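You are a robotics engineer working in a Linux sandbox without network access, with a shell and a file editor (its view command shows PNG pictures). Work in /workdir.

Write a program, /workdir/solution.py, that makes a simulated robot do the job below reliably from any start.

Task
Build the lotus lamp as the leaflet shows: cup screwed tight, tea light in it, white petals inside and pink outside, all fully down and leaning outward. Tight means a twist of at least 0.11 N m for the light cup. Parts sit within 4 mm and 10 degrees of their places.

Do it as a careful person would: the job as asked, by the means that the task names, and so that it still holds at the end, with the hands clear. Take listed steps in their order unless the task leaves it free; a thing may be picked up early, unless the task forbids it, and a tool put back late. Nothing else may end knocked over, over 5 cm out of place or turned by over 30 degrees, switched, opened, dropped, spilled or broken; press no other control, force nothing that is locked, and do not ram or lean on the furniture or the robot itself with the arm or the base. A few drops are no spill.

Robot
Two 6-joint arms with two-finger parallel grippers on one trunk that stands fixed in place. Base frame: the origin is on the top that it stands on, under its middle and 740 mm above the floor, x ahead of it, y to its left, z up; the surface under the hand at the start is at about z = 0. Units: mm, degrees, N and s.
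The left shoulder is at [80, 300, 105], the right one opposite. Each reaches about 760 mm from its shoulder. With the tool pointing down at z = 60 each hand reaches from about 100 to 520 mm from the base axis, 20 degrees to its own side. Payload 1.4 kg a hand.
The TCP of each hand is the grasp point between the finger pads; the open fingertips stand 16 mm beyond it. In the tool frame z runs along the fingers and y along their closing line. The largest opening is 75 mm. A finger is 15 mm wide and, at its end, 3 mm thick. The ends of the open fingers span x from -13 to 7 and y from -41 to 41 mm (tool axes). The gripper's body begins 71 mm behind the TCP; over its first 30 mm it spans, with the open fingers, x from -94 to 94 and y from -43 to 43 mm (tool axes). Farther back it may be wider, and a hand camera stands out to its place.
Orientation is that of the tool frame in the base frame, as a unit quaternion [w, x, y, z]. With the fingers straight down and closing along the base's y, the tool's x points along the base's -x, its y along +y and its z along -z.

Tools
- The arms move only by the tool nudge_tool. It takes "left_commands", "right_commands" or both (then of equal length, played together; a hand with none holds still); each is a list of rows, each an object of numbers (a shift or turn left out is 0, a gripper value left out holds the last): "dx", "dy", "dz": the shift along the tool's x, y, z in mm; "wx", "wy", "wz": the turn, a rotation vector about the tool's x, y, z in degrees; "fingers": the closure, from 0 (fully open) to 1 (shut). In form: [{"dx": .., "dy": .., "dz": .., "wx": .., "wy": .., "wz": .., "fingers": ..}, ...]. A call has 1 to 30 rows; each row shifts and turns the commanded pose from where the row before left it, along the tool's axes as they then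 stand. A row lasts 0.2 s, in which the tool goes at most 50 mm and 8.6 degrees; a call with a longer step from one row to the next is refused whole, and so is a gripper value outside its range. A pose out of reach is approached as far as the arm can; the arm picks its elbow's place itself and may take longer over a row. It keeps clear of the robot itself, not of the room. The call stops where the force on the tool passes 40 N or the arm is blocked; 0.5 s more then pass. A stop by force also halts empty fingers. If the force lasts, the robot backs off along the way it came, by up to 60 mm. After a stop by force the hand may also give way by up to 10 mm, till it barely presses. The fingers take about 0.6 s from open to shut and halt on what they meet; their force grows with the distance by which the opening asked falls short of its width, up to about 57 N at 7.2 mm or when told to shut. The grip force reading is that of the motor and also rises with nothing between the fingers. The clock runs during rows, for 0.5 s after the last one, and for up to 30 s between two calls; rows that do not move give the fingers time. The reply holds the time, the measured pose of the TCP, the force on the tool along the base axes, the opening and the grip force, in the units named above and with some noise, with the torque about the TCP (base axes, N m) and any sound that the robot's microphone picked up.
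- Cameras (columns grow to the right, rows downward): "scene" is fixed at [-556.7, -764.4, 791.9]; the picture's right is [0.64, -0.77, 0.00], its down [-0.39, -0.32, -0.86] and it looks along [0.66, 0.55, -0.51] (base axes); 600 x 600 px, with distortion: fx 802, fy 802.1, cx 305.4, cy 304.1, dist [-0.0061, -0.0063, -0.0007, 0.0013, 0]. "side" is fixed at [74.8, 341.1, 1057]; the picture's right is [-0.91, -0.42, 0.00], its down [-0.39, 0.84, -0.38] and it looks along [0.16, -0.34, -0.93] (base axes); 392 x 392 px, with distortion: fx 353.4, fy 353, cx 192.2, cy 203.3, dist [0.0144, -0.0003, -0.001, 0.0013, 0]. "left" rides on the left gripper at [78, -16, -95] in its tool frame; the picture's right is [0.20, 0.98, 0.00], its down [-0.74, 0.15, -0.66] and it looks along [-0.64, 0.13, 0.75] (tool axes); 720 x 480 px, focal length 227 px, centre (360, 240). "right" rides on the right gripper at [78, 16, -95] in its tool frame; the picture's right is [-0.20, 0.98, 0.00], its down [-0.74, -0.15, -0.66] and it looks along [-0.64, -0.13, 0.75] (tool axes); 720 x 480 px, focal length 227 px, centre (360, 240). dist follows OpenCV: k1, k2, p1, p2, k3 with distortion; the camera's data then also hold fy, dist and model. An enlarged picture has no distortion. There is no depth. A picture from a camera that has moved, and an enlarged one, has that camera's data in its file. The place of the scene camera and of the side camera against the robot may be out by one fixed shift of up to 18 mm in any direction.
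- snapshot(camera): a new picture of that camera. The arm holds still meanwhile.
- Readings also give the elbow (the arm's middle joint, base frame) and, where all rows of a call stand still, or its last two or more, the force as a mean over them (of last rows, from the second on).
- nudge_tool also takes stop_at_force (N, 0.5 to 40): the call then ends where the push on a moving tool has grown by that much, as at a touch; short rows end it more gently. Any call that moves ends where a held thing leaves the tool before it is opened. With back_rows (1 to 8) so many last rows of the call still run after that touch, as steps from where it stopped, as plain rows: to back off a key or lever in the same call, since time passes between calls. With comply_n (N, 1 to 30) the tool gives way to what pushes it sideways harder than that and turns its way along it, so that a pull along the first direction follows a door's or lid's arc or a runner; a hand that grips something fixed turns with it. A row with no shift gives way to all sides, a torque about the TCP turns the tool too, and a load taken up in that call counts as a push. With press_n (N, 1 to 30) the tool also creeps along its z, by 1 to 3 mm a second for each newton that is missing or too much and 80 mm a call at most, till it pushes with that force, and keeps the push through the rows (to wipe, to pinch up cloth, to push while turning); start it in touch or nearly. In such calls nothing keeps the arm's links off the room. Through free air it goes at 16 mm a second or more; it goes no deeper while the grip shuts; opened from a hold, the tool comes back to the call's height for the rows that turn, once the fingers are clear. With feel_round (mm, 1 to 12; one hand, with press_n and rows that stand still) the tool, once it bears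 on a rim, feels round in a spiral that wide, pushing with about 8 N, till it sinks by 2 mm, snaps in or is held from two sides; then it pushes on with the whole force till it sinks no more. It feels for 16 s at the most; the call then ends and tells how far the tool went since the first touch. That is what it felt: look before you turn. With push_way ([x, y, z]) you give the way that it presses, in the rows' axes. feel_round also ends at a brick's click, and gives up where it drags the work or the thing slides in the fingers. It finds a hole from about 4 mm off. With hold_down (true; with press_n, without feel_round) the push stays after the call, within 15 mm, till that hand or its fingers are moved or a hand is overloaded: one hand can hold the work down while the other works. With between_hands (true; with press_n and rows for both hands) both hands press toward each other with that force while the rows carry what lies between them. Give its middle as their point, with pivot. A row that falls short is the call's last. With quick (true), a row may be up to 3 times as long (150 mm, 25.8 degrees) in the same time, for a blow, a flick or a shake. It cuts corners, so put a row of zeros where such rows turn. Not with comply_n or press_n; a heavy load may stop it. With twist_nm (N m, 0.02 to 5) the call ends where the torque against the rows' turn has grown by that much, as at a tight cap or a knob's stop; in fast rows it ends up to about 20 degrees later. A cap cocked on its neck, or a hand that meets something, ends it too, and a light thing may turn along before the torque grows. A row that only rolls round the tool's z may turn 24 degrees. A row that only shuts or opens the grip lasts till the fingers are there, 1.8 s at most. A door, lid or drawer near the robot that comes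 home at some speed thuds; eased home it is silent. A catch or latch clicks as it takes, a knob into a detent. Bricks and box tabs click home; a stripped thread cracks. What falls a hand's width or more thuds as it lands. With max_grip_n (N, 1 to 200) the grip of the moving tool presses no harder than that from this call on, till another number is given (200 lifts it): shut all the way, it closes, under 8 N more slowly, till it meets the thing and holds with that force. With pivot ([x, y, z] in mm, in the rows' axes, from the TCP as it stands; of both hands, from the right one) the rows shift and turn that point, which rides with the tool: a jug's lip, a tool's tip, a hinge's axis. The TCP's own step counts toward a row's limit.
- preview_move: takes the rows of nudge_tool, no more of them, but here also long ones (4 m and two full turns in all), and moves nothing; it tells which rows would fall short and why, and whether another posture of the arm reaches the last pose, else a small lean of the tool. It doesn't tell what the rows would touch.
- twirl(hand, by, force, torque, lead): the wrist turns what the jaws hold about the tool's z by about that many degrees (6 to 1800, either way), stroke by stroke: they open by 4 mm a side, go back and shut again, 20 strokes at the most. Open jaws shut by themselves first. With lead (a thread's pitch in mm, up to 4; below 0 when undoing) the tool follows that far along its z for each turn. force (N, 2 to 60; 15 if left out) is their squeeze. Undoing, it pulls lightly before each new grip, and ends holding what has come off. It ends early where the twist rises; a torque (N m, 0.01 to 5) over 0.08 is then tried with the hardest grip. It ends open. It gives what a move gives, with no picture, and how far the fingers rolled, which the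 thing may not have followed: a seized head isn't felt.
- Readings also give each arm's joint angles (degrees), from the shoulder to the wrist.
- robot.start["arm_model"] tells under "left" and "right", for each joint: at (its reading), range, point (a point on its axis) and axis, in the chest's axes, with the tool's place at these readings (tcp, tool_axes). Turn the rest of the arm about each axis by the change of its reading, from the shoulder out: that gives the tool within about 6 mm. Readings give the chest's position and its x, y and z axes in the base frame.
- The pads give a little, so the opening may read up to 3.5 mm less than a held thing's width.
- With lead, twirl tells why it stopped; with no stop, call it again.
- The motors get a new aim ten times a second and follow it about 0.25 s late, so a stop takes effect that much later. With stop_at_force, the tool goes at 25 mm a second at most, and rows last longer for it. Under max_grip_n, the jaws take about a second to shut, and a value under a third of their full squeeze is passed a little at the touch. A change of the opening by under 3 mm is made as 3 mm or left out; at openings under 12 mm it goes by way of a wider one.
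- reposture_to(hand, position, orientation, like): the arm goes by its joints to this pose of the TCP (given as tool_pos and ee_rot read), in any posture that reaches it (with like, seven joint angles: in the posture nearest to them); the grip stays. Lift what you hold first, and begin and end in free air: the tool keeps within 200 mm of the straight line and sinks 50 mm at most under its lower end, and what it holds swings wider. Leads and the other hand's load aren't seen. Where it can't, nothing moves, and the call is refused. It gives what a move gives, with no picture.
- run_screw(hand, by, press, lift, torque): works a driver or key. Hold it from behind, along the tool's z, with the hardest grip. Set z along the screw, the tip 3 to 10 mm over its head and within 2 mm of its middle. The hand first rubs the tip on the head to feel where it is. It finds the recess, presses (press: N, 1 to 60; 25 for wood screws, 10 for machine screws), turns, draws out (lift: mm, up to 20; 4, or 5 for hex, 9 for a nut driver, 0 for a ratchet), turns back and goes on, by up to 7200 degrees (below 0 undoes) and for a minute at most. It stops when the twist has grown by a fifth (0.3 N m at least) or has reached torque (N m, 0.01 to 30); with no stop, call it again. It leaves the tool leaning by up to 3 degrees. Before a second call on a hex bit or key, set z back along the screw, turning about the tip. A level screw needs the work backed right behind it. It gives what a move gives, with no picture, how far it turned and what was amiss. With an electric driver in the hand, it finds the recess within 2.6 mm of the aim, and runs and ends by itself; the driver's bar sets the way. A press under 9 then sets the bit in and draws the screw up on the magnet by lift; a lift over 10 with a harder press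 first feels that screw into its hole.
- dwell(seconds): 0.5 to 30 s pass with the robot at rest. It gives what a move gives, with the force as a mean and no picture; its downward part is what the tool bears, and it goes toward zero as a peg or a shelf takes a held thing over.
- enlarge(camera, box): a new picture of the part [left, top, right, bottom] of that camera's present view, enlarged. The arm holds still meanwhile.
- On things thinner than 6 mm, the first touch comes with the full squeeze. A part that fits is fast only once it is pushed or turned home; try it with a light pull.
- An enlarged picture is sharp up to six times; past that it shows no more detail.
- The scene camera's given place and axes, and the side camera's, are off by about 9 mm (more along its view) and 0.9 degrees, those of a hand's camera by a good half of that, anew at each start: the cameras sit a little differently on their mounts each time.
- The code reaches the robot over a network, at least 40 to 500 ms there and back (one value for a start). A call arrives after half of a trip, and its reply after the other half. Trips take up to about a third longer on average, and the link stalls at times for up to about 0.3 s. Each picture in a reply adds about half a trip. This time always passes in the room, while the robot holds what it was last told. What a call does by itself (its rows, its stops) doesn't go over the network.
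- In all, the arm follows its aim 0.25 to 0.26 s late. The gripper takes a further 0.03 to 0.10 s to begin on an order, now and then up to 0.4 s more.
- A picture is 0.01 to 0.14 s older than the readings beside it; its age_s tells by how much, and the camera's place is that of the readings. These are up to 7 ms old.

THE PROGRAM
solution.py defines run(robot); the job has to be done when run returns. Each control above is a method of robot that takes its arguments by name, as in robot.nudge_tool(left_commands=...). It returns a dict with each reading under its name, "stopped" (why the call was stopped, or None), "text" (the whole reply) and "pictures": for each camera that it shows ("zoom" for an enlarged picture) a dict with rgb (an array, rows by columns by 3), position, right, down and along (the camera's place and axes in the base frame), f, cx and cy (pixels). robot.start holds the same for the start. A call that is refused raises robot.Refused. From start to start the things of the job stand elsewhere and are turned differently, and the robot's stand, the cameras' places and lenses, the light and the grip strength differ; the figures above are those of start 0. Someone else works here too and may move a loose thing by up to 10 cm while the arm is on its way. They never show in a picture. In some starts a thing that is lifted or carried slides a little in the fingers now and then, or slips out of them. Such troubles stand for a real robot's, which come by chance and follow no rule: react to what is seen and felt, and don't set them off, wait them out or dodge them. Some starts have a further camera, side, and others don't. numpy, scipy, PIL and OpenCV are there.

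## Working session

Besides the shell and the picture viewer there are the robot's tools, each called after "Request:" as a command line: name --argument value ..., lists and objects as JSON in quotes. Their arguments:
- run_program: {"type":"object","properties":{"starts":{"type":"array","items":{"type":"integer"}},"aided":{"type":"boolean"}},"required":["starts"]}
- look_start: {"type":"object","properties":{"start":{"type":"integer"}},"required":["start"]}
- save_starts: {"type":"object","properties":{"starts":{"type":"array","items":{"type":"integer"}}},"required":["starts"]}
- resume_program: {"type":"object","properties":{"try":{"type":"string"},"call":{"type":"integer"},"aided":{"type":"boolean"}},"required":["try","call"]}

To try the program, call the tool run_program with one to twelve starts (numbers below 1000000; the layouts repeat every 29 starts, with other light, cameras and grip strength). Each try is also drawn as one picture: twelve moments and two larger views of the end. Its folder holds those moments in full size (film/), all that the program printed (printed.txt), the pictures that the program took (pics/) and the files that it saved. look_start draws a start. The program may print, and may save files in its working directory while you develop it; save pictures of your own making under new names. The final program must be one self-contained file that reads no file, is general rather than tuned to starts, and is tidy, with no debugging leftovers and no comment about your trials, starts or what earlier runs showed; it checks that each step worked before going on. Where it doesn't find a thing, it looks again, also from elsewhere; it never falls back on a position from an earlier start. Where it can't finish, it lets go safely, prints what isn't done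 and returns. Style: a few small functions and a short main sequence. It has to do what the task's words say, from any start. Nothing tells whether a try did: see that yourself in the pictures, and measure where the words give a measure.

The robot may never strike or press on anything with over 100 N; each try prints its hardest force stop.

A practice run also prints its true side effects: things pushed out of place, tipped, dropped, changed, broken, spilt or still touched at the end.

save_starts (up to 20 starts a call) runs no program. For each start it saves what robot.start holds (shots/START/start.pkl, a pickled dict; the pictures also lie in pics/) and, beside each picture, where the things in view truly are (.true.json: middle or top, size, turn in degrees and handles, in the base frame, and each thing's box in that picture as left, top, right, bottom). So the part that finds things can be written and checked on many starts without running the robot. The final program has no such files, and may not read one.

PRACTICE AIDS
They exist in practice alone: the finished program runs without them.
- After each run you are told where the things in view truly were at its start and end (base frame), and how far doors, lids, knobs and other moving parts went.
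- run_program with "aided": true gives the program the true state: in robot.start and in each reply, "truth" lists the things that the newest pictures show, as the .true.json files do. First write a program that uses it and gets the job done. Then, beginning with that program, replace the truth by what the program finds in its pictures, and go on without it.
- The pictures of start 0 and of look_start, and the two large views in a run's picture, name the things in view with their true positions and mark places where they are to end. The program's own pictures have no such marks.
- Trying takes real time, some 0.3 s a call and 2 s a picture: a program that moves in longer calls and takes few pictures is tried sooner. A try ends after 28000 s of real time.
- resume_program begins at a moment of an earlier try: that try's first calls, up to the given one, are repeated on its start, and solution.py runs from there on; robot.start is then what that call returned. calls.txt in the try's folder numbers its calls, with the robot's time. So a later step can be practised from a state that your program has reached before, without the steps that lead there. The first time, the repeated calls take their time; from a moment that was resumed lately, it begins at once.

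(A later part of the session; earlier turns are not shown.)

View /workdir/dev/v.png

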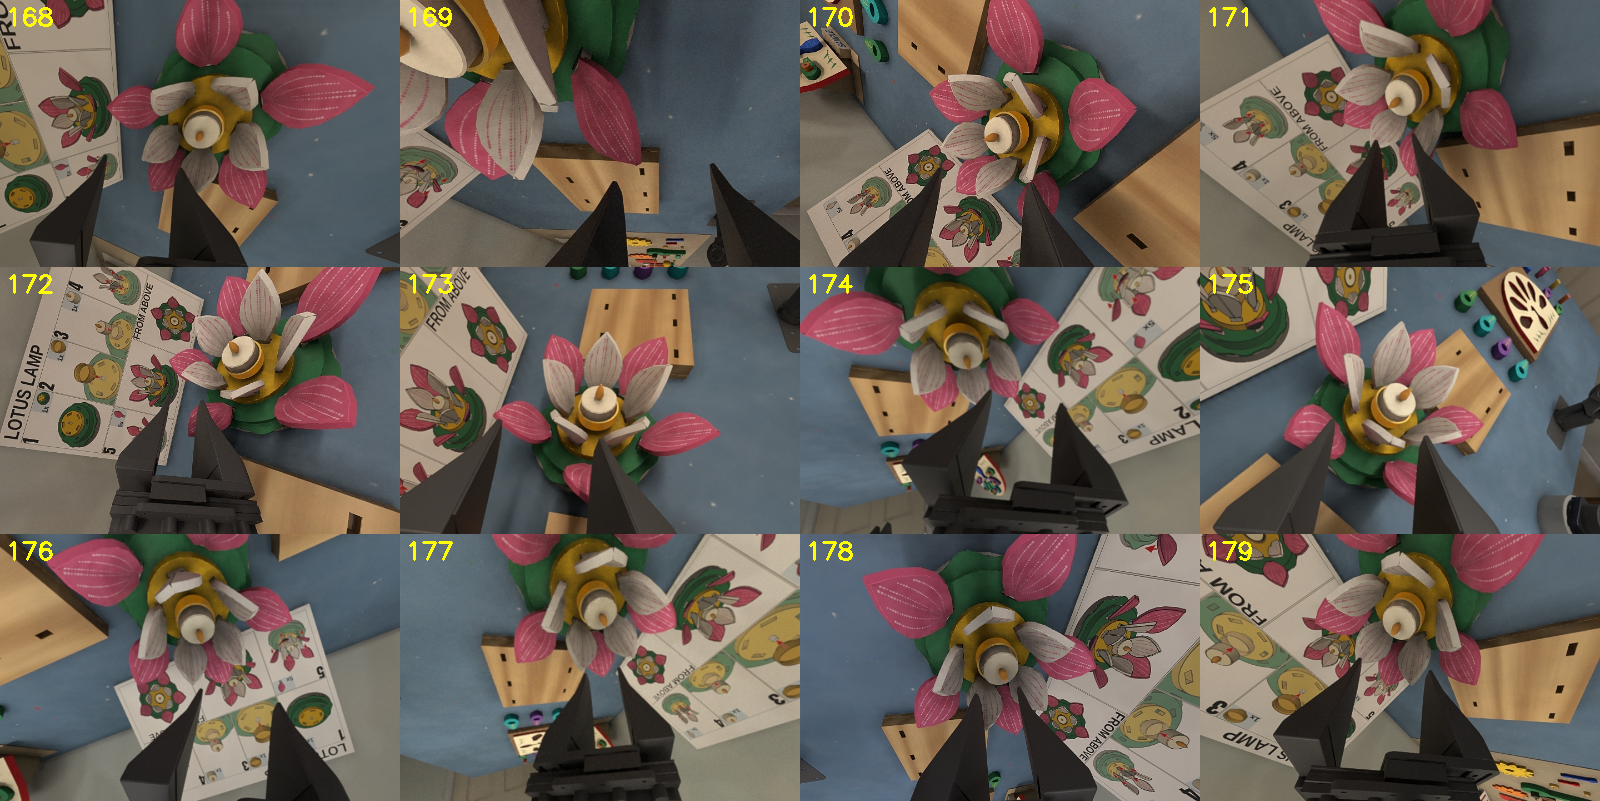

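Request:
run_program --starts '[180,181,182,183,184,185,186,187,188,189,190,191]'

```text
start 180: the program ran to its end; ended at 1317 s after 625 calls; force stops 0; side effects: none; picture: runs/054_start180/film.png
truly, at the start (base frame, mm): lotus base middle [377.0, -5.0, 32.0], turned -2.0 degrees; lotus petal middle [308.0, 301.0, 48.0], turned -90.0 degrees; lotus petal middle [176.0, 261.0, 4.0], turned 147.0 degrees; lotus petal middle [308.0, 149.0, 48.0], turned -90.0 degrees; lotus petal middle [498.0, 168.0, 4.0], turned -59.0 degrees; lotus petal middle [436.0, 439.0, 4.0], turned 12.0 degrees; lotus petal middle [102.0, -153.0, 11.0], turned -177.0 degrees; lotus petal middle [109.0, -39.0, 11.0], turned -93.0 degrees; lotus petal middle [480.0, -163.0, 11.0], turned 163.0 degrees; lotus petal middle [503.0, -250.0, 11.0], turned -155.0 degrees; lotus petal middle [476.0, -342.0, 11.0], turned -154.0 degrees; battery tea light middle [193.0, -138.0, 23.0], turned 28.0 degrees; light cup middle [200.0, 42.0, 14.0], turned 81.0 degrees; petal rack middle [347.0, 225.0, 14.0], turned -90.0 degrees; petal rack middle [347.0, -225.0, 14.0], turned -90.0 degrees; tail feather middle [407.0, -457.0, 10.0], turned -2.0 degrees
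truly, at the end (base frame, mm): lotus base middle [377.0, -4.0, 32.0], turned -3.0 degrees; lotus petal middle [460.0, 18.0, 62.0], turned -75.0 degrees; lotus petal middle [322.0, -71.0, 62.0], turned 141.0 degrees; lotus petal middle [380.0, 82.0, 62.0], turned -3.0 degrees; lotus petal middle [296.0, 26.0, 62.0], turned 69.0 degrees; lotus petal middle [424.0, -76.0, 62.0], turned -147.0 degrees; lotus petal middle [329.0, -18.0, 79.0], turned 105.0 degrees; lotus petal middle [374.0, -53.0, 79.0], turned 177.0 degrees; lotus petal middle [406.0, 34.0, 79.0], turned -39.0 degrees; lotus petal middle [350.0, 37.0, 79.0], turned 33.0 degrees; lotus petal middle [422.0, -22.0, 79.0], turned -111.0 degrees; battery tea light middle [377.0, -5.0, 92.0], turned 52.0 degrees; light cup middle [377.0, -4.0, 67.0], turned -75.0 degrees; tail feather middle [262.0, -458.0, 10.0], turned 0.0 degrees; tail feather middle [335.0, -457.0, 10.0], turned 1.0 degrees; tail feather middle [407.0, -457.0, 10.0], turned -2.0 degrees
The lamp is built.

start 181: the program ran to its end; ended at 1457 s after 752 calls; force stops 0; side effects: none; picture: runs/054_start181/film.png
truly, at the start (base frame, mm): lotus base middle [410.0, 35.0, 32.0], turned 85.0 degrees; lotus petal middle [380.0, 466.0, 4.0], turned 103.0 degrees; lotus petal middle [184.0, 304.0, 4.0], turned -131.0 degrees; lotus petal middle [247.0, 182.0, 22.0], turned -91.0 degrees; lotus petal middle [402.0, 374.0, 24.0], turned 173.0 degrees; lotus petal middle [490.0, 181.0, 4.0], turned -103.0 degrees; lotus petal middle [297.0, -327.0, 11.0], turned 165.0 degrees; lotus petal middle [162.0, -204.0, 11.0], turned -62.0 degrees; lotus petal middle [188.0, -261.0, 11.0], turned -149.0 degrees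; lotus petal middle [234.0, 92.0, 11.0], turned 37.0 degrees; lotus petal middle [479.0, -135.0, 11.0], turned -163.0 degrees; battery tea light middle [146.0, 33.0, 23.0], turned -90.0 degrees; light cup middle [233.0, -11.0, 14.0], turned 6.0 degrees; petal rack middle [347.0, 275.0, 14.0], turned -90.0 degrees; tail feather middle [407.0, -407.0, 10.0], turned -2.0 degrees; tail feather middle [335.0, -407.0, 10.0], turned 1.0 degrees
truly, at the end (base frame, mm): lotus base middle [410.0, 34.0, 32.0], turned 85.0 degrees; lotus petal middle [376.0, -45.0, 62.0], turned 157.0 degrees; lotus petal middle [484.0, 78.0, 62.0], turned -59.0 degrees; lotus petal middle [392.0, 119.0, 62.0], turned 13.0 degrees; lotus petal middle [324.0, 43.0, 62.0], turned 85.0 degrees; lotus petal middle [474.0, -23.0, 62.0], turned -131.0 degrees; lotus petal middle [459.0, 29.0, 79.0], turned -95.0 degrees; lotus petal middle [420.0, -13.0, 79.0], turned -167.0 degrees; lotus petal middle [374.0, 67.0, 79.0], turned 49.0 degrees; lotus petal middle [368.0, 10.0, 79.0], turned 121.0 degrees; lotus petal middle [430.0, 79.0, 79.0], turned -23.0 degrees; battery tea light middle [410.0, 35.0, 92.0], turned 86.0 degrees; light cup middle [410.0, 34.0, 67.0], turned 1.0 degrees; tail feather middle [262.0, -408.0, 10.0], turned 0.0 degrees; tail feather middle [335.0, -407.0, 10.0], turned 1.0 degrees; tail feather middle [407.0, -407.0, 10.0], turned -2.0 degrees
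Trouble: the fingers missed the pink petal
The lamp is built.

start 182: the program ran to its end; ended at 1598 s after 834 calls; force stops 0; side effects: none; picture: runs/054_start182/film.png
truly, at the start (base frame, mm): lotus base middle [378.0, 285.0, 32.0], turned -89.0 degrees; lotus petal middle [189.0, 578.0, 4.0], turned 144.0 degrees; lotus petal middle [429.0, 704.0, 4.0], turned 63.0 degrees; lotus petal middle [135.0, 468.0, 4.0], turned -124.0 degrees; lotus petal middle [551.0, 627.0, 4.0], turned 30.0 degrees; lotus petal middle [428.0, 442.0, 23.0], turned 3.0 degrees; lotus petal middle [363.0, -52.0, 11.0], turned -95.0 degrees; lotus petal middle [175.0, -55.0, 11.0], turned 1.0 degrees; lotus petal middle [535.0, -2.0, 11.0], turned -134.0 degrees; lotus petal middle [162.0, 25.0, 13.0], turned 14.0 degrees; lotus petal middle [145.0, 221.0, 11.0], turned 2.0 degrees; battery tea light middle [495.0, 151.0, 23.0], turned 86.0 degrees; light cup middle [182.0, 389.0, 14.0], turned 26.0 degrees; empty peacock plaque middle [364.0, -420.0, 20.0], turned -90.0 degrees; plaque jig middle [364.0, -420.0, 9.0], turned -90.0 degrees; tail feather middle [407.0, -157.0, 10.0], turned -2.0 degrees
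truly, at the end (base frame, mm): lotus base middle [376.0, 287.0, 32.0], turned -95.0 degrees; lotus petal middle [396.0, 203.0, 62.0], turned -167.0 degrees; lotus petal middle [462.0, 279.0, 62.0], turned -95.0 degrees; lotus petal middle [302.0, 243.0, 62.0], turned 121.0 degrees; lotus petal middle [312.0, 343.0, 62.0], turned 49.0 degrees; lotus petal middle [410.0, 366.0, 62.0], turned -23.0 degrees; lotus petal middle [414.0, 255.0, 79.0], turned -131.0 degrees; lotus petal middle [419.0, 311.0, 79.0], turned -59.0 degrees; lotus petal middle [366.0, 334.0, 79.0], turned 13.0 degrees; lotus petal middle [328.0, 290.0, 79.0], turned 85.0 degrees; lotus petal middle [357.0, 242.0, 79.0], turned 157.0 degrees; battery tea light middle [377.0, 287.0, 92.0], turned 88.0 degrees; light cup middle [376.0, 287.0, 67.0], turned -150.0 degrees; petal rack middle [347.0, 525.0, 14.0], turned -90.0 degrees; empty peacock plaque middle [364.0, -420.0, 20.0], turned -90.0 degrees; plaque jig middle [364.0, -420.0, 9.0], turned -90.0 degrees
Trouble: the fingers missed the pink petal
The lamp is built.

start 183: the program ran to its end; ended at 1379 s after 735 calls; force stops 0; side effects: none; picture: runs/054_start183/film.png
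truly, at the start (base frame, mm): lotus base middle [402.0, 88.0, 32.0], turned -84.0 degrees; lotus petal middle [303.0, 447.0, 19.0], turned 167.0 degrees; lotus petal middle [185.0, 481.0, 4.0], turned 66.0 degrees; lotus petal middle [250.0, 199.0, 5.0], turned 45.0 degrees; lotus petal middle [181.0, 335.0, 4.0], turned 110.0 degrees; lotus petal middle [565.0, 439.0, 4.0], turned -51.0 degrees; lotus petal middle [196.0, 107.0, 11.0], turned 88.0 degrees; lotus petal middle [177.0, -54.0, 15.0], turned 11.0 degrees; lotus petal middle [232.0, -183.0, 11.0], turned -2.0 degrees; lotus petal middle [336.0, -265.0, 11.0], turned -80.0 degrees; lotus petal middle [162.0, -123.0, 11.0], turned -14.0 degrees; battery tea light middle [159.0, 244.0, 23.0], turned -110.0 degrees; light cup middle [484.0, 309.0, 14.0], turned 149.0 degrees; petal rack middle [347.0, 325.0, 14.0], turned -90.0 degrees; tail feather middle [407.0, -357.0, 10.0], turned -2.0 degrees; tail feather middle [335.0, -357.0, 10.0], turned 1.0 degrees
truly, at the end (base frame, mm): lotus base middle [402.0, 88.0, 32.0], turned -89.0 degrees; lotus petal middle [488.0, 89.0, 62.0], turned -89.0 degrees; lotus petal middle [430.0, 6.0, 62.0], turned -161.0 degrees; lotus petal middle [331.0, 137.0, 62.0], turned 55.0 degrees; lotus petal middle [427.0, 170.0, 62.0], turned -17.0 degrees; lotus petal middle [333.0, 37.0, 62.0], turned 127.0 degrees; lotus petal middle [385.0, 134.0, 79.0], turned 19.0 degrees; lotus petal middle [387.0, 41.0, 79.0], turned 163.0 degrees; lotus petal middle [441.0, 118.0, 79.0], turned -53.0 degrees; lotus petal middle [442.0, 60.0, 79.0], turned -125.0 degrees; lotus petal middle [353.0, 87.0, 79.0], turned 91.0 degrees; battery tea light middle [402.0, 87.0, 92.0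], turned -55.0 degrees; light cup middle [402.0, 88.0, 67.0], turned 117.0 degrees; tail feather middle [262.0, -358.0, 10.0], turned 0.0 degrees; tail feather middle [335.0, -357.0, 10.0], turned 1.0 degrees; empty peacock plaque middle [364.0, -620.0, 20.0], turned -90.0 degrees
The lamp is built.

start 184: the program ran to its end; ended at 1222 s after 618 calls; force stops 0; side effects: none; picture: runs/054_start184/film.png
truly, at the start (base frame, mm): lotus base middle [340.0, 26.0, 32.0], turned 0.0 degrees; lotus petal middle [258.0, 351.0, 48.0], turned -90.0 degrees; lotus petal middle [158.0, 382.0, 4.0], turned -25.0 degrees; lotus petal middle [374.0, 411.0, 4.0], turned -81.0 degrees; lotus petal middle [501.0, 414.0, 4.0], turned -41.0 degrees; lotus petal middle [378.0, 233.0, 48.0], turned -90.0 degrees; lotus petal middle [112.0, -22.0, 11.0], turned 169.0 degrees; lotus petal middle [452.0, -125.0, 11.0], turned 59.0 degrees; lotus petal middle [294.0, -264.0, 27.0], turned 13.0 degrees; lotus petal middle [139.0, 160.0, 11.0], turned 119.0 degrees; lotus petal middle [137.0, -142.0, 11.0], turned 93.0 degrees; battery tea light middle [104.0, 43.0, 23.0], turned 82.0 degrees; light cup middle [207.0, 74.0, 14.0], turned -102.0 degrees; petal rack middle [297.0, 275.0, 14.0], turned -90.0 degrees; tail feather middle [432.0, -407.0, 10.0], turned 2.0 degrees; tail feather middle [357.0, -407.0, 10.0], turned -2.0 degrees
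truly, at the end (base frame, mm): lotus base middle [341.0, 27.0, 32.0], turned -1.0 degrees; lotus petal middle [390.0, -43.0, 62.0], turned -145.0 degrees; lotus petal middle [342.0, 113.0, 62.0], turned -1.0 degrees; lotus petal middle [289.0, -41.0, 62.0], turned 143.0 degrees; lotus petal middle [260.0, 56.0, 62.0], turned 71.0 degrees; lotus petal middle [423.0, 52.0, 62.0], turned -73.0 degrees; lotus petal middle [387.0, 11.0, 79.0], turned -109.0 degrees; lotus petal middle [340.0, -22.0, 79.0], turned 179.0 degrees; lotus petal middle [371.0, 66.0, 79.0], turned -37.0 degrees; lotus petal middle [294.0, 13.0, 79.0], turned 107.0 degrees; lotus petal middle [313.0, 68.0, 79.0], turned 35.0 degrees; battery tea light middle [340.0, 27.0, 92.0], turned 108.0 degrees; light cup middle [341.0, 27.0, 67.0], turned -75.0 degrees; tail feather middle [212.0, -408.0, 10.0], turned 0.0 degrees; tail feather middle [285.0, -407.0, 10.0], turned 1.0 degrees; tail feather middle [357.0, -407.0, 10.0], turned -2.0 degrees
The lamp is built.

start 185: the program ran to its end; ended at 1438 s after 680 calls; force stops 0; side effects: none; picture: runs/054_start185/film.png
truly, at the start (base frame, mm): lotus base middle [398.0, 67.0, 32.0], turned -88.0 degrees; lotus petal middle [336.0, 468.0, 4.0], turned 103.0 degrees; lotus petal middle [186.0, 184.0, 4.0], turned 77.0 degrees; lotus petal middle [568.0, 350.0, 4.0], turned -108.0 degrees; lotus petal middle [428.0, 317.0, 48.0], turned -90.0 degrees; lotus petal middle [193.0, 315.0, 4.0], turned -7.0 degrees; lotus petal middle [142.0, 44.0, 11.0], turned -117.0 degrees; lotus petal middle [483.0, -200.0, 11.0], turned -43.0 degrees; lotus petal middle [177.0, -144.0, 17.0], turned 177.0 degrees; lotus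 petal middle [465.0, -302.0, 11.0], turned 11.0 degrees; lotus petal middle [457.0, -57.0, 4.0], turned -160.0 degrees; battery tea light middle [188.0, -90.0, 23.0], turned 13.0 degrees; light cup middle [259.0, 70.0, 14.0], turned -43.0 degrees; petal rack middle [347.0, 275.0, 14.0], turned -90.0 degrees; tail feather middle [407.0, -407.0, 10.0], turned -2.0 degrees; tail feather middle [335.0, -407.0, 10.0], turned 1.0 degrees
truly, at the end (base frame, mm): lotus base middle [398.0, 68.0, 32.0], turned -88.0 degrees; lotus petal middle [327.0, 115.0, 62.0], turned 56.0 degrees; lotus petal middle [427.0, -14.0, 62.0], turned -160.0 degrees; lotus petal middle [330.0, 15.0, 62.0], turned 128.0 degrees; lotus petal middle [484.0, 70.0, 62.0], turned -88.0 degrees; lotus petal middle [424.0, 150.0, 62.0], turned -16.0 degrees; lotus petal middle [381.0, 113.0, 79.0], turned 20.0 degrees; lotus petal middle [437.0, 97.0, 79.0], turned -52.0 degrees; lotus petal middle [439.0, 41.0, 79.0], turned -124.0 degrees; lotus petal middle [385.0, 20.0, 79.0], turned 164.0 degrees; lotus petal middle [349.0, 65.0, 79.0], turned 92.0 degrees; battery tea light middle [399.0, 67.0, 92.0], turned 68.0 degrees; light cup middle [398.0, 68.0, 67.0], turned -30.0 degrees; tail feather middle [262.0, -408.0, 10.0], turned 0.0 degrees; tail feather middle [335.0, -407.0, 10.0], turned 1.0 degrees; tail feather middle [407.0, -407.0, 10.0], turned -2.0 degrees
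The lamp is built.

start 186: the program ran to its end; ended at 2019 s after 914 calls; force stops 0; side effects: none; picture: runs/054_start186/film.png
truly, at the start (base frame, mm): lotus base middle [403.0, 43.0, 32.0], turned 103.0 degrees; lotus petal middle [322.0, 435.0, 4.0], turned -122.0 degrees; lotus petal middle [184.0, 433.0, 4.0], turned 82.0 degrees; lotus petal middle [490.0, 225.0, 4.0], turned -26.0 degrees; lotus petal middle [151.0, 197.0, 4.0], turned 115.0 degrees; lotus petal middle [508.0, 352.0, 4.0], turned -157.0 degrees; lotus petal middle [248.0, 75.0, 11.0], turned -100.0 degrees; lotus petal middle [578.0, -256.0, 11.0], turned -18.0 degrees; lotus petal middle [387.0, -271.0, 27.0], turned -9.0 degrees; lotus petal middle [491.0, -123.0, 11.0], turned -34.0 degrees; lotus petal middle [139.0, -203.0, 11.0], turned 180.0 degrees; battery tea light middle [181.0, 74.0, 23.0], turned -91.0 degrees; light cup middle [196.0, -11.0, 14.0], turned 123.0 degrees; petal rack middle [347.0, 275.0, 14.0], turned -90.0 degrees; tail feather middle [407.0, -407.0, 10.0], turned -2.0 degrees; tail feather middle [335.0, -407.0, 10.0], turned 1.0 degrees
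truly, at the end (base frame, mm): lotus base middle [450.0, 76.0, 32.0], turned 101.0 degrees; lotus petal middle [439.0, -9.0, 62.0], turned 173.0 degrees; lotus petal middle [365.0, 61.0, 62.0], turned 101.0 degrees; lotus petal middle [508.0, 139.0, 62.0], turned -43.0 degrees; lotus petal middle [528.0, 40.0, 62.0], turned -115.0 degrees; lotus petal middle [409.0, 152.0, 62.0], turned 29.0 degrees; lotus petal middle [405.0, 96.0, 79.0], turned 65.0 degrees; lotus petal middle [455.0, 125.0, 79.0], turned -7.0 degrees; lotus petal middle [498.0, 86.0, 79.0], turned -79.0 degrees; lotus petal middle [474.0, 33.0, 79.0], turned -151.0 degrees; lotus petal middle [417.0, 40.0, 79.0], turned 137.0 degrees; battery tea light middle [450.0, 77.0, 92.0], turned -37.0 degrees; light cup middle [450.0, 76.0, 67.0], turned -177.0 degrees; tail feather middle [262.0, -408.0, 10.0], turned 0.0 degrees; tail feather middle [335.0, -407.0, 10.0], turned 1.0 degrees; tail feather middle [407.0, -407.0, 10.0], turned -2.0 degrees
Trouble: the base is not where it was
Trouble: the white petal cannot be seated as it is held
The lamp is built.

start 187: the program ran to its end; ended at 1509 s after 733 calls; force stops 0; side effects: none; picture: runs/054_start187/film.png
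truly, at the start (base frame, mm): lotus base middle [432.0, 93.0, 32.0], turned 3.0 degrees; lotus petal middle [239.0, 464.0, 4.0], turned 156.0 degrees; lotus petal middle [151.0, 383.0, 4.0], turned 94.0 degrees; lotus petal middle [472.0, 324.0, 4.0], turned -18.0 degrees; lotus petal middle [526.0, 411.0, 4.0], turned -132.0 degrees; lotus petal middle [252.0, 149.0, 4.0], turned 123.0 degrees; lotus petal middle [259.0, 55.0, 11.0], turned 37.0 degrees; lotus petal middle [279.0, -256.0, 11.0], turned 73.0 degrees; lotus petal middle [346.0, -247.0, 23.0], turned 5.0 degrees; lotus petal middle [137.0, -194.0, 11.0], turned 68.0 degrees; lotus petal middle [152.0, -87.0, 11.0], turned -47.0 degrees; battery tea light middle [181.0, 294.0, 23.0], turned -13.0 degrees; light cup middle [118.0, 53.0, 14.0], turned -43.0 degrees; petal rack middle [347.0, 325.0, 14.0], turned -90.0 degrees; tail feather middle [407.0, -357.0, 10.0], turned -2.0 degrees; tail feather middle [335.0, -357.0, 10.0], turned 1.0 degrees
truly, at the end (base frame, mm): lotus base middle [431.0, 91.0, 32.0], turned 0.0 degrees; lotus petal middle [482.0, 22.0, 62.0], turned -144.0 degrees; lotus petal middle [350.0, 118.0, 62.0], turned 72.0 degrees; lotus petal middle [431.0, 177.0, 62.0], turned 0.0 degrees; lotus petal middle [381.0, 21.0, 62.0], turned 144.0 degrees; lotus petal middle [514.0, 117.0, 62.0], turned -72.0 degrees; lotus petal middle [478.0, 76.0, 79.0], turned -108.0 degrees; lotus petal middle [432.0, 42.0, 79.0], turned 180.0 degrees; lotus petal middle [403.0, 131.0, 79.0], turned 36.0 degrees; lotus petal middle [385.0, 76.0, 79.0], turned 108.0 degrees; lotus petal middle [460.0, 131.0, 79.0], turned -36.0 degrees; battery tea light middle [431.0, 92.0, 92.0], turned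 14.0 degrees; light cup middle [431.0, 91.0, 67.0], turned 79.0 degrees; tail feather middle [262.0, -358.0, 10.0], turned 0.0 degrees; tail feather middle [335.0, -357.0, 10.0], turned 1.0 degrees; empty peacock plaque middle [364.0, -620.0, 20.0], turned -90.0 degrees
The lamp is built.

start 188: the program ran to its end; ended at 1756 s after 761 calls; force stops 0; side effects: none; picture: runs/054_start188/film.png
truly, at the start (base frame, mm): lotus base middle [396.0, 13.0, 32.0], turned -97.0 degrees; lotus petal middle [295.0, 336.0, 21.0], turned -151.0 degrees; lotus petal middle [81.0, 113.0, 4.0], turned 68.0 degrees; lotus petal middle [493.0, 179.0, 4.0], turned -102.0 degrees; lotus petal middle [521.0, 256.0, 4.0], turned -148.0 degrees; lotus petal middle [394.0, 375.0, 4.0], turned 1.0 degrees; lotus petal middle [377.0, -146.0, 27.0], turned 177.0 degrees; lotus petal middle [170.0, -228.0, 11.0], turned 160.0 degrees; lotus petal middle [505.0, -139.0, 11.0], turned 35.0 degrees; lotus petal middle [189.0, -355.0, 11.0], turned -160.0 degrees; lotus petal middle [192.0, 104.0, 11.0], turned 17.0 degrees; battery tea light middle [253.0, -84.0, 23.0], turned -72.0 degrees; light cup middle [145.0, -133.0, 14.0], turned -179.0 degrees; petal rack middle [351.0, -239.0, 14.0], turned -89.0 degrees; petal rack middle [347.0, 225.0, 14.0], turned -90.0 degrees; tail feather middle [407.0, -457.0, 10.0], turned -2.0 degrees
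truly, at the end (base frame, mm): lotus base middle [397.0, 12.0, 32.0], turned -97.0 degrees; lotus petal middle [413.0, -72.0, 62.0], turned -169.0 degrees; lotus petal middle [432.0, 91.0, 62.0], turned -25.0 degrees; lotus petal middle [321.0, -29.0, 62.0], turned 119.0 degrees; lotus petal middle [334.0, 71.0, 62.0], turned 47.0 degrees; lotus petal middle [482.0, 3.0, 62.0], turned -97.0 degrees; lotus petal middle [439.0, 35.0, 80.0], turned -61.0 degrees; lotus petal middle [388.0, 60.0, 79.0], turned 11.0 degrees; lotus petal middle [348.0, 18.0, 79.0], turned 83.0 degrees; lotus petal middle [433.0, -20.0, 79.0], turned -133.0 degrees; lotus petal middle [376.0, -32.0, 79.0], turned 155.0 degrees; battery tea light middle [397.0, 13.0, 92.0], turned -43.0 degrees; light cup middle [397.0, 12.0, 67.0], turned -150.0 degrees; tail feather middle [262.0, -458.0, 10.0], turned 0.0 degrees; tail feather middle [335.0, -457.0, 10.0], turned 1.0 degrees; tail feather middle [407.0, -457.0, 10.0], turned -2.0 degrees
Trouble: the fingers met something on their way to the white petal
Trouble: the fingers missed the pink petal
The lamp is built.

start 189: the program ran to its end; ended at 1668 s after 784 calls; force stops 0; side effects: none; picture: runs/054_start189/film.png
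truly, at the start (base frame, mm): lotus base middle [355.0, 180.0, 32.0], turned -89.0 degrees; lotus petal middle [167.0, 354.0, 4.0], turned 74.0 degrees; lotus petal middle [143.0, 440.0, 4.0], turned 137.0 degrees; lotus petal middle [161.0, 574.0, 4.0], turned 27.0 degrees; lotus petal middle [496.0, 307.0, 4.0], turned -110.0 degrees; lotus petal middle [364.0, 599.0, 4.0], turned 107.0 degrees; lotus petal middle [380.0, -179.0, 11.0], turned -20.0 degrees; lotus petal middle [162.0, 136.0, 11.0], turned -177.0 degrees; lotus petal middle [463.0, -129.0, 11.0], turned 160.0 degrees; lotus petal middle [297.0, -179.0, 11.0], turned -177.0 degrees; lotus petal middle [181.0, -148.0, 4.0], turned 75.0 degrees; battery tea light middle [490.0, -7.0, 23.0], turned -43.0 degrees; light cup middle [209.0, 41.0, 14.0], turned -109.0 degrees; tail feather middle [407.0, -257.0, 10.0], turned -2.0 degrees; tail feather middle [335.0, -257.0, 10.0], turned 1.0 degrees; petal rack middle [353.0, 392.0, 14.0], turned -92.0 degrees
truly, at the end (base frame, mm): lotus base middle [359.0, 181.0, 32.0], turned -92.0 degrees; lotus petal middle [390.0, 261.0, 62.0], turned -21.0 degrees; lotus petal middle [292.0, 234.0, 62.0], turned 52.0 degrees; lotus petal middle [383.0, 98.0, 62.0], turned -164.0 degrees; lotus petal middle [288.0, 133.0, 62.0], turned 124.0 degrees; lotus petal middle [445.0, 176.0, 62.0], turned -92.0 degrees; lotus petal middle [398.0, 151.0, 79.0], turned -128.0 degrees; lotus petal middle [311.0, 183.0, 79.0], turned 88.0 degrees; lotus petal middle [346.0, 228.0, 79.0], turned 16.0 degrees; lotus petal middle [342.0, 135.0, 79.0], turned 159.0 degrees; lotus petal middle [400.0, 208.0, 79.0], turned -56.0 degrees; battery tea light middle [360.0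, 180.0, 92.0], turned -53.0 degrees; light cup middle [359.0, 181.0, 67.0], turned 104.0 degrees; empty peacock plaque middle [364.0, -520.0, 20.0], turned -90.0 degrees; petal rack middle [353.0, 392.0, 14.0], turned -92.0 degrees; plaque jig middle [364.0, -520.0, 9.0], turned -90.0 degrees
Trouble: the pink petal is not seen in the hand
The lamp is built.

start 190: the program ran to its end; ended at 1391 s after 693 calls; force stops 0; side effects: none; picture: runs/054_start190/film.png
truly, at the start (base frame, mm): lotus base middle [365.0, -23.0, 32.0], turned -90.0 degrees; lotus petal middle [369.0, 367.0, 20.0], turned 164.0 degrees; lotus petal middle [408.0, 160.0, 24.0], turned -19.0 degrees; lotus petal middle [277.0, 328.0, 23.0], turned -170.0 degrees; lotus petal middle [536.0, 290.0, 4.0], turned 29.0 degrees; lotus petal middle [136.0, 108.0, 4.0], turned 163.0 degrees; lotus petal middle [164.0, -221.0, 11.0], turned 104.0 degrees; lotus petal middle [442.0, -374.0, 4.0], turned 105.0 degrees; lotus petal middle [231.0, -259.0, 11.0], turned -176.0 degrees; lotus petal middle [273.0, -352.0, 11.0], turned 49.0 degrees; lotus petal middle [482.0, -199.0, 11.0], turned -179.0 degrees; battery tea light middle [165.0, 28.0, 23.0], turned 126.0 degrees; light cup middle [172.0, -88.0, 14.0], turned 164.0 degrees; petal rack middle [350.0, 251.0, 14.0], turned -89.0 degrees; petal rack middle [347.0, -225.0, 14.0], turned -90.0 degrees; tail feather middle [407.0, -457.0, 10.0], turned -2.0 degrees
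truly, at the end (base frame, mm): lotus base middle [365.0, -23.0, 32.0], turned -90.0 degrees; lotus petal middle [451.0, -23.0, 62.0], turned -90.0 degrees; lotus petal middle [392.0, -105.0, 62.0], turned -162.0 degrees; lotus petal middle [296.0, -73.0, 62.0], turned 126.0 degrees; lotus petal middle [296.0, 28.0, 62.0], turned 54.0 degrees; lotus petal middle [391.0, 59.0, 62.0], turned -18.0 degrees; lotus petal middle [350.0, -69.0, 79.0], turned 162.0 degrees; lotus petal middle [405.0, -51.0, 79.0], turned -126.0 degrees; lotus petal middle [316.0, -23.0, 79.0], turned 90.0 degrees; lotus petal middle [405.0, 6.0, 79.0], turned -54.0 degrees; lotus petal middle [350.0, 24.0, 79.0], turned 18.0 degrees; battery tea light middle [365.0, -23.0, 92.0], turned 87.0 degrees; light cup middle [365.0, -23.0, 67.0], turned -96.0 degrees; tail feather middle [262.0, -458.0, 10.0], turned 0.0 degrees; tail feather middle [335.0, -457.0, 10.0], turned 1.0 degrees; tail feather middle [407.0, -457.0, 10.0], turned -2.0 degrees
Trouble: the cup has been moved
The lamp is built.

start 191: the program ran to its end; ended at 1372 s after 720 calls; force stops 0; side effects: none; picture: runs/054_start191/film.png
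truly, at the start (base frame, mm): lotus base middle [421.0, 110.0, 32.0], turned 85.0 degrees; lotus petal middle [181.0, 232.0, 4.0], turned -167.0 degrees; lotus petal middle [115.0, 15.0, 4.0], turned 115.0 degrees; lotus petal middle [250.0, 102.0, 4.0], turned 92.0 degrees; lotus petal middle [339.0, 449.0, 23.0], turned -162.0 degrees; lotus petal middle [425.0, 338.0, 24.0], turned 129.0 degrees; lotus petal middle [342.0, -270.0, 11.0], turned 164.0 degrees; lotus petal middle [494.0, -122.0, 4.0], turned -133.0 degrees; lotus petal middle [522.0, -228.0, 11.0], turned -177.0 degrees; lotus petal middle [143.0, -72.0, 11.0], turned -102.0 degrees; lotus petal middle [490.0, -35.0, 11.0], turned -113.0 degrees; battery tea light middle [140.0, -204.0, 23.0], turned -108.0 degrees; light cup middle [117.0, 140.0, 14.0], turned 138.0 degrees; tail feather middle [407.0, -357.0, 10.0], turned -2.0 degrees; petal rack middle [340.0, 365.0, 14.0], turned -90.0 degrees; tail feather middle [335.0, -360.0, 10.0], turned 3.0 degrees
truly, at the end (base frame, mm): lotus base middle [421.0, 111.0, 32.0], turned 84.0 degrees; lotus petal middle [486.0, 54.0, 62.0], turned -132.0 degrees; lotus petal middle [336.0, 119.0, 62.0], turned 84.0 degrees; lotus petal middle [404.0, 195.0, 62.0], turned 12.0 degrees; lotus petal middle [496.0, 154.0, 62.0], turned -60.0 degrees; lotus petal middle [387.0, 32.0, 62.0], turned 156.0 degrees; lotus petal middle [385.0, 144.0, 79.0], turned 48.0 degrees; lotus petal middle [441.0, 155.0, 79.0], turned -24.0 degrees; lotus petal middle [379.0, 86.0, 79.0], turned 120.0 degrees; lotus petal middle [469.0, 106.0, 80.0], turned -96.0 degrees; lotus petal middle [432.0, 64.0, 80.0], turned -168.0 degrees; battery tea light middle [422.0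, 110.0, 92.0], turned 24.0 degrees; light cup middle [421.0, 111.0, 67.0], turned 44.0 degrees; tail feather middle [262.0, -358.0, 10.0], turned 0.0 degrees; tail feather middle [334.0, -360.0, 10.0], turned 3.0 degrees; petal rack middle [340.0, 365.0, 14.0], turned -90.0 degrees
Trouble: the fingers missed the white petal
The lamp is built.
```

```bash
cd /workdir; cat dev/e_tight.py; grep -n "class Log" -A40 dev/hooks.py | head -70; awk '/== tighten/,/== fit_part tea/' runs/052_start165/log.txt | cut -c1-220 | head -70
```

```text
import sys; sys.path.insert(0,'/workdir/dev'); import tr
from tr import *
def cupyaw(R):
    R.snapshot(camera='scene'); T={t['name']:t for t in R.truth}
    if 'light cup' not in T or 'lotus base' not in T: R.snapshot(camera='right'); T.update({t['name']:t for t in R.truth}); R.snapshot(camera='left'); T.update({t['name']:t for t in R.truth})
    try: return T['lotus base']['yaw'],(T['light cup']['yaw']-T['lotus base']['yaw'])%360
    except KeyError: return None
def run(robot):
    R=tr.begin(robot); job=Job(R); cell=job.cell
    job.note(M.calibrate(cell)); M.survey(job); M.fit_part(job,CUP)
    print('dropped',cupyaw(R))
    arm,stroke=M.longest_stroke(job); M.longest_stroke=lambda job:(arm,stroke); planned=job.base
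    M.tighten(job); print('tight',cupyaw(R))
    poses=job.base@inv(planned)@np.array([g.pose for g in stroke])
    def steps(sign,n,limit):
        cell.shut(arm,28); start=arm.tool(); out=[]
        r=cell.command(arm,'nudge_tool',**{arm.name+'_commands':[{}]*3}); out.append('%.2f'%r[arm.name+'_moment'][2])
        for i in range(n):
            pivot=job.base; pose=pivot@turn('z',-sign*1.)@inv(pivot)@arm.tool(arm.goal())
            cell.slide(arm,pose); m=R.last[arm.name+'_moment'][2]
            out.append('%.1f:%.2f'%(-twist(arm.tool()@inv(start))[5],m))
            if sign*m>limit: break
        cell.open_to(arm,57.6); print('cw ' if sign>0 else 'ccw',*out,cupyaw(R))
    cell.slide(arm,shift(z=35)@poses[3],6); cell.slide(arm,poses[3],6)
    steps(-1,12,9); steps(1,30,.3); steps(-1,12,9)
4:class Log:
5-    def __init__(s,robot): s.r=robot; s.start=robot.start; s.Refused=robot.Refused; s.truth=robot.start.get('truth'); s.f=open('log.txt','w'); s.n=0; s.t=0; s.looks=0; s.rgb=None; s.known={}
6-    def say(s,*a): print(*a,file=s.f,flush=True)
7-    def __getattr__(s,k):
8-        def call(**a):
9-            r=getattr(s.r,k)(**a); s.n+=1; s.last=r; s.t=r.get('time',s.t)
10-            if r.get('truth'): s.truth=r['truth']
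11-            if k in('snapshot','enlarge'): s.pic=list(r['pictures'].values())[0]; s.rgb=s.pic['rgb']
12-            else:
13-                h='left' if 'left_commands' in a or a.get('hand')=='left' else 'right'
14-                s.say(f"#{s.n} t={r['time']} {k} {h} n={len(a.get(h+'_commands',()))}",{x:y for x,y in a.items() if 'commands' not in x} or '',r[h+'_tool_pos'],'F',r[h+'_contact_force'],'M',r[h+'_moment'],'w',r[h+'_width'],r[h+'_finger_force'],'STOP '+str(r['stopped']) if r['stopped'] else '')
15-                extra=[l for l in r['text'].split('\n') if not re.match(r'(left|right)_[a-z_ ]*:|time:|chest',l) and 'joints allow' not in l]
16-                if extra: s.say('    |',' | '.join(extra)[:600])
17-            return r
18-        return call
19-_look=Cell.look
20-def look(cell,arm,*a,**k):
21-    v=_look(cell,arm,*a,**k); v.n=cell.robot.n; v.R=cell.robot
22-    cell.robot.looks+=1
23-    with open('views.pkl','ab') as f: pickle.dump(dict(n=v.n,k=cell.robot.looks,arm=arm.name,pic={x:y for x,y in cell.robot.pic.items() if x!='rgb'},truth=cell.robot.truth,
24-        arms=[{x:getattr(b,x) for x in('reading','q','width','errors','table_tone','hold')} for b in cell.arms]),f)
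25-    return v
26-Cell.look=look
27-_follow=Cell.follow
28-def follow(cell,arm,path,**k):
29-    r=_follow(cell,arm,path,**k); T=arm.shoulder@chain(np.array(path[-1]))[-1]
30-    cell.robot.say('    lag',arm.reading[:3,3]-T[:3,3],twist(arm.reading@inv(T))[3:],'q',arm.q.round(0)); return r
31-Cell.follow=follow
32-def snap(view,items,name=''):
33-    cv2.imwrite(f'o{view.n:03d}{name}.jpg',overlay(view,view.rgb,items))
34-
35-_fit=load.fit
36-SNAP=[True]
37-def fit(shape,pose,views,*a,**k):
38-    f=_fit(shape,pose,views,*a,**k)
39-    R=getattr(views[-1],'R',None)
40-    if R is not None and shape is not DRUM:
41-        R.say('    fit',getattr(shape,'name','base'),[v.n for v in views],'moved',twist(inv(pose@shift(*shape.centre))@f.pose@shift(*shape.centre)),'share %.2f n %d'%(f.share,f.count),'shifts',norm(f.shifts).round(1))
42-        if SNAP[0] and shape is not BASE:
43-            for v,d in zip(views,f.shifts): snap(v,[(shape,shift(*d)@f.pose)])
44-    return f
== tighten
#168 t=378.9 nudge_tool right n=16  [243.4, -481.7, 233.4] F [0.8, -0.8, 2.1] M [0.1, 0.03, 0.02] w 14.7 0.1 
    lag [-0.64  2.34 -0.33] [ 0.94 -0.01 -0.1 ] q [-45. -25. 105.  61.  -1.   0.]
#169 t=380.2 nudge_tool left n=3  [407.8, 10.6, 125.4] F [-4.5, 3.8, -3.2] M [-0.08, 0.0, -0.06] w 52.4 0.1 
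    lag [0.43 0.36 2.56] [-0.23 -0.12 -0.59] q [-39.  32.  64.  64.   1.  -1.]
#170 t=381.0 nudge_tool left n=1  [408.1, 10.1, 125.2] F [-3.5, 3.9, -1.6] M [-0.06, -0.05, -0.02] w 57.4 0.0 
    fit base [171] moved [-1.57  0.45 -0.1  -0.03  0.02  0.08] share 0.78 n 241 shifts [0.]
#172 t=383.2 nudge_tool left n=6 {'stop_at_force': 20} [405.8, 9.6, 88.9] F [2.8, -2.2, 1.0] M [0.02, 0.03, -0.04] w 57.4 0.0 
    lag [0.04 0.01 1.  ] [ 0.18  0.5  -0.39] q [-40.  31.  72.  56.   1.  -1.]
#173 t=386.9 nudge_tool left n=15  [407.6, 5.4, 88.8] F [3.6, -2.8, 0.8] M [0.06, 0.02, -0.02] w 57.4 0.1 
    lag [ 0.38 -0.52  1.21] [-0.09 -0.19 -0.15] q [-42.  39.  60.  74. -19. -73.]
#174 t=388.3 nudge_tool left n=1 {'max_grip_n': 28} [407.3, 5.9, 89.0] F [-5.0, 4.4, -0.1] M [-0.3, -0.24, -0.01] w 44.7 26.1 
#175 t=394.6 nudge_tool left n=28 {'twist_nm': 0.2} [409.8, 14.7, 87.9] F [-7.6, 3.8, 0.8] M [-0.06, -0.37, 0.08] w 44.7 25.4 
    lag [1.18 2.02 0.47] [ 0.37 -0.34  0.33] q [-37.  39.  59.  75.  19.  70.]
#176 t=396.0 nudge_tool left n=1  [409.7, 14.7, 88.2] F [0.2, -0.5, 0.2] M [-0.01, 0.0, 0.01] w 57.6 0.1 
#177 t=402.5 nudge_tool left n=29  [406.3, 4.9, 87.8] F [1.4, -1.0, 0.6] M [0.01, 0.03, -0.05] w 57.6 0.0 
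    lag [-0.92 -1.02  0.21] [-0.49  0.07 -0.34] q [-42.  39.  60.  74. -19. -72.]
#178 t=403.9 nudge_tool left n=1 {'max_grip_n': 28} [406.5, 5.7, 87.6] F [3.4, -4.1, 3.6] M [-0.03, 0.02, 0.03] w 44.4 24.8 
#179 t=410.1 nudge_tool left n=28 {'twist_nm': 0.2} [409.3, 14.5, 87.1] F [-4.6, 2.2, -0.7] M [0.19, 0.21, 0.06] w 44.2 24.4 
    lag [ 0.68  1.82 -0.33] [ 0.32 -0.71  0.97] q [-37.  39.  61.  74.  19.  69.]
#180 t=411.6 nudge_tool left n=1  [409.5, 14.9, 87.3] F [-0.1, 0.1, -0.4] M [-0.03, 0.03, -0.03] w 57.2 0.0 
#181 t=418.0 nudge_tool left n=29  [406.7, 4.0, 87.3] F [-5.0, 5.5, -1.8] M [-0.04, -0.03, -0.04] w 57.2 0.2 
    lag [-0.52 -1.92 -0.29] [-0.65  0.52 -0.84] q [-42.  39.  60.  74. -18. -72.]
#182 t=419.4 nudge_tool left n=1 {'max_grip_n': 28} [405.7, 5.5, 85.8] F [4.4, -4.2, 2.1] M [0.22, 0.22, -0.02] w 44.7 25.3 
#183 t=425.6 nudge_tool left n=28 {'twist_nm': 0.2} [409.9, 16.0, 85.4] F [4.2, -1.1, -0.2] M [0.21, 0.05, 0.08] w 44.4 25.3 
    lag [ 1.28  3.32 -2.03] [ 0.74 -0.51  0.17] q [-37.  39.  60.  75.  19.  70.]
#184 t=427.0 nudge_tool left n=1  [410.2, 16.4, 84.9] F [-0.2, 0.2, 0.0] M [0.0, 0.01, -0.01] w 57.4 0.1 
#185 t=433.5 nudge_tool left n=29  [405.5, 1.9, 89.7] F [1.8, -0.2, -1.1] M [0.01, 0.04, -0.03] w 57.4 0.1 
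    lag [-1.72 -4.02  2.11] [-0.97  0.57 -1.14] q [-42.  39.  59.  74. -18. -72.]
#186 t=434.9 nudge_tool left n=1 {'max_grip_n': 28} [404.0, 4.3, 88.7] F [-2.9, 2.8, 0.0] M [0.06, -0.01, -0.05] w 44.9 26.0 
#187 t=441.6 nudge_tool left n=28 {'twist_nm': 0.2} [409.9, 16.1, 87.7] F [-6.7, 5.2, 0.3] M [-0.01, -0.31, 0.08] w 44.9 25.9 
    lag [1.28 3.42 0.27] [ 0.86 -0.2  -0.31] q [-37.  40.  58.  76.  19.  71.]
#188 t=442.6 nudge_tool left n=1  [407.9, 12.9, 88.3] F [-0.1, 1.2, -0.3] M [0.1, 0.0, 0.02] w 57.9 0.0 
#189 t=449.0 nudge_tool left n=29  [405.5, 2.4, 88.0] F [3.2, -3.4, 2.1] M [-0.01, 0.04, -0.06] w 57.9 0.0 
    lag [-1.72 -3.52  0.41] [-1.17  0.48 -0.56] q [-42.  39.  60.  74. -18. -72.]
#190 t=450.4 nudge_tool left n=1 {'max_grip_n': 28} [404.7, 4.3, 87.7] F [2.1, -2.1, 0.9] M [-0.07, -0.02, -0.04] w 44.0 25.0 
#191 t=456.6 nudge_tool left n=28 {'twist_nm': 0.2} [410.3, 16.0, 87.1] F [2.1, -1.7, 1.8] M [0.19, -0.11, 0.06] w 44.0 25.0 
    lag [ 1.68  3.32 -0.33] [ 0.93 -0.38  0.14] q [-37.  40.  59.  75.  18.  70.]
#192 t=457.7 nudge_tool left n=1  [408.2, 12.8, 86.8] F [2.3, -1.0, 0.7] M [0.12, -0.06, 0.06] w 58.1 0.0 
#193 t=464.1 nudge_tool left n=29  [406.1, 3.0, 89.6] F [-3.8, 4.0, -2.1] M [-0.04, -0.03, -0.05] w 58.1 0.1 
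    lag [-1.12 -2.92  2.01] [-1.16  0.26 -0.94] q [-42.  38.  60.  73. -18. -72.]
#194 t=465.7 nudge_tool left n=1 {'max_grip_n': 28} [405.1, 4.8, 89.4] F [-1.8, 1.7, 0.5] M [0.12, 0.05, -0.01] w 44.9 25.8 
#195 t=471.9 nudge_tool left n=28 {'twist_nm': 0.2} [409.4, 15.1, 88.4] F [-5.8, 5.7, -0.3] M [-0.08, -0.16, 0.06] w 44.9 25.3 
    lag [0.78 2.42 0.97] [ 0.54 -0.19  0.36] q [-37.  39.  59.  75.  19.  70.]
#196 t=473.3 nudge_tool left n=1  [409.3, 15.5, 88.5] F [3.0, -1.2, 0.7] M [0.03, 0.01, 0.0] w 57.9 0.1 
#197 t=479.8 nudge_tool left n=29  [406.4, 1.3, 88.8] F [-4.2, 5.6, -1.4] M [-0.04, 0.05, -0.04] w 57.9 0.0 
    lag [-0.82 -4.62  1.21] [-1.68  0.35 -0.9 ] q [-42.  39.  60.  73. -17. -72.]
#198 t=481.2 nudge_tool left n=1 {'max_grip_n': 28} [404.5, 4.2, 87.8] F [-2.6, 3.8, 0.0] M [-0.06, -0.05, 0.0] w 44.2 25.3 
#199 t=487.4 nudge_tool left n=28 {'twist_nm': 0.2} [409.7, 15.6, 87.1] F [-4.2, 3.8, 0.9] M [0.26, 0.11, 0.05] w 44.2 24.7 
    lag [ 1.08  2.92 -0.33] [ 0.37 -0.22  0.05] q [-37.  39.  59.  75.  19.  70.]
#200 t=488.4 nudge_tool left n=1  [408.2, 11.2, 88.4] F [2.2, -0.6, 1.4] M [0.07, 0.03, 0.05] w 57.2 0.0 
#201 t=494.9 nudge_tool left n=29  [406.6, 2.5, 88.2] F [-4.0, 6.1, -2.5] M [-0.08, 0.03, -0.03] w 57.2 0.1 
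    lag [-0.62 -3.42  0.61] [-1.07  0.29 -0.81] q [-42.  39.  60.  73. -18. -72.]
#202 t=496.3 nudge_tool left n=1 {'max_grip_n': 28} [405.5, 4.4, 87.6] F [2.3, -1.5, 2.1] M [-0.05, 0.01, -0.07] w 44.7 25.7 
#203 t=503.1 nudge_tool left n=28 {'twist_nm': 0.2} [406.3, 14.7, 87.3] F [3.5, -1.9, 2.4] M [0.06, -0.02, -0.21] w 44.2 24.0 STOP stopped in row 23 (left hand): the torque grew by the amount asked; the commanded pose is
    | stopped in row 23 (left hand): the torque grew by the amount asked; the commanded pose is now the measured one
    lag [-2.32  2.02 -0.13] [ 0.56  0.29 31.42] q [-38.  34.  69.  62.  13.  37.]
#204 t=504.1 nudge_tool left n=1  [405.8, 14.3, 87.1] F [-2.1, 3.3, -1.1] M [0.02, 0.05, -0.06] w 57.2 0.0 
#205 t=509.4 nudge_tool left n=23  [408.0, 4.4, 88.1] F [-2.1, 2.0, -1.1] M [-0.02, -0.03, 0.0] w 57.2 0.1 
    lag [ 0.78 -1.52  0.51] [-0.33 -0.02  0.27] q [-42.  39.  59.  74. -19. -73.]
#206 t=510.8 nudge_tool left n=1 {'max_grip_n': 28} [407.1, 5.5, 86.6] F [-5.0, 5.2, 0.1] M [-0.26, -0.24, 0.0] w 44.7 25.4 
#207 t=511.6 nudge_tool left n=1  [407.1, 5.8, 86.5] F [-5.1, 2.9, 0.0] M [0.1, 0.06, 0.17] w 44.7 25.1 
    lag [ 0.1  -0.05 -1.08] [-0.05 -0.04  1.39] q [-42.  39.  60.  74. -19. -73.]
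#208 t=512.4 nudge_tool left n=1  [406.6, 5.3, 86.7] F [3.4, -3.8, 3.0] M [0.05, 0.07, 0.23] w 44.7 25.2 
    lag [-0.2  -0.5  -0.87] [ 0.   -0.07  1.84] q [-42.  39.  60.  74. -19. -72.]
#209 t=513.2 nudge_tool left n=1  [407.0, 6.0, 86.9] F [3.5, -5.3, 3.4] M [0.21, 0.12, 0.24] w 44.9 26.3 
    lag [ 0.38  0.23 -0.66] [-0.06 -0.36  1.93] q [-42.  38.  61.  73. -19. -71.]
#210 t=514.0 nudge_tool left n=1  [407.0, 5.8, 87.2] F [3.7, -3.1, 3.5] M [0.03, -0.02, 0.28] w 44.7 26.2 
    lag [ 0.54  0.05 -0.35] [-0.04 -0.14  2.15] q [-42.  38.  61.  73. -18. -69.]
#211 t=514.9 nudge_tool left n=1  [406.2, 5.6, 86.9] F [3.3, -3.6, 3.2] M [0.01, 0.0, 0.33] w 44.7 25.0 
```

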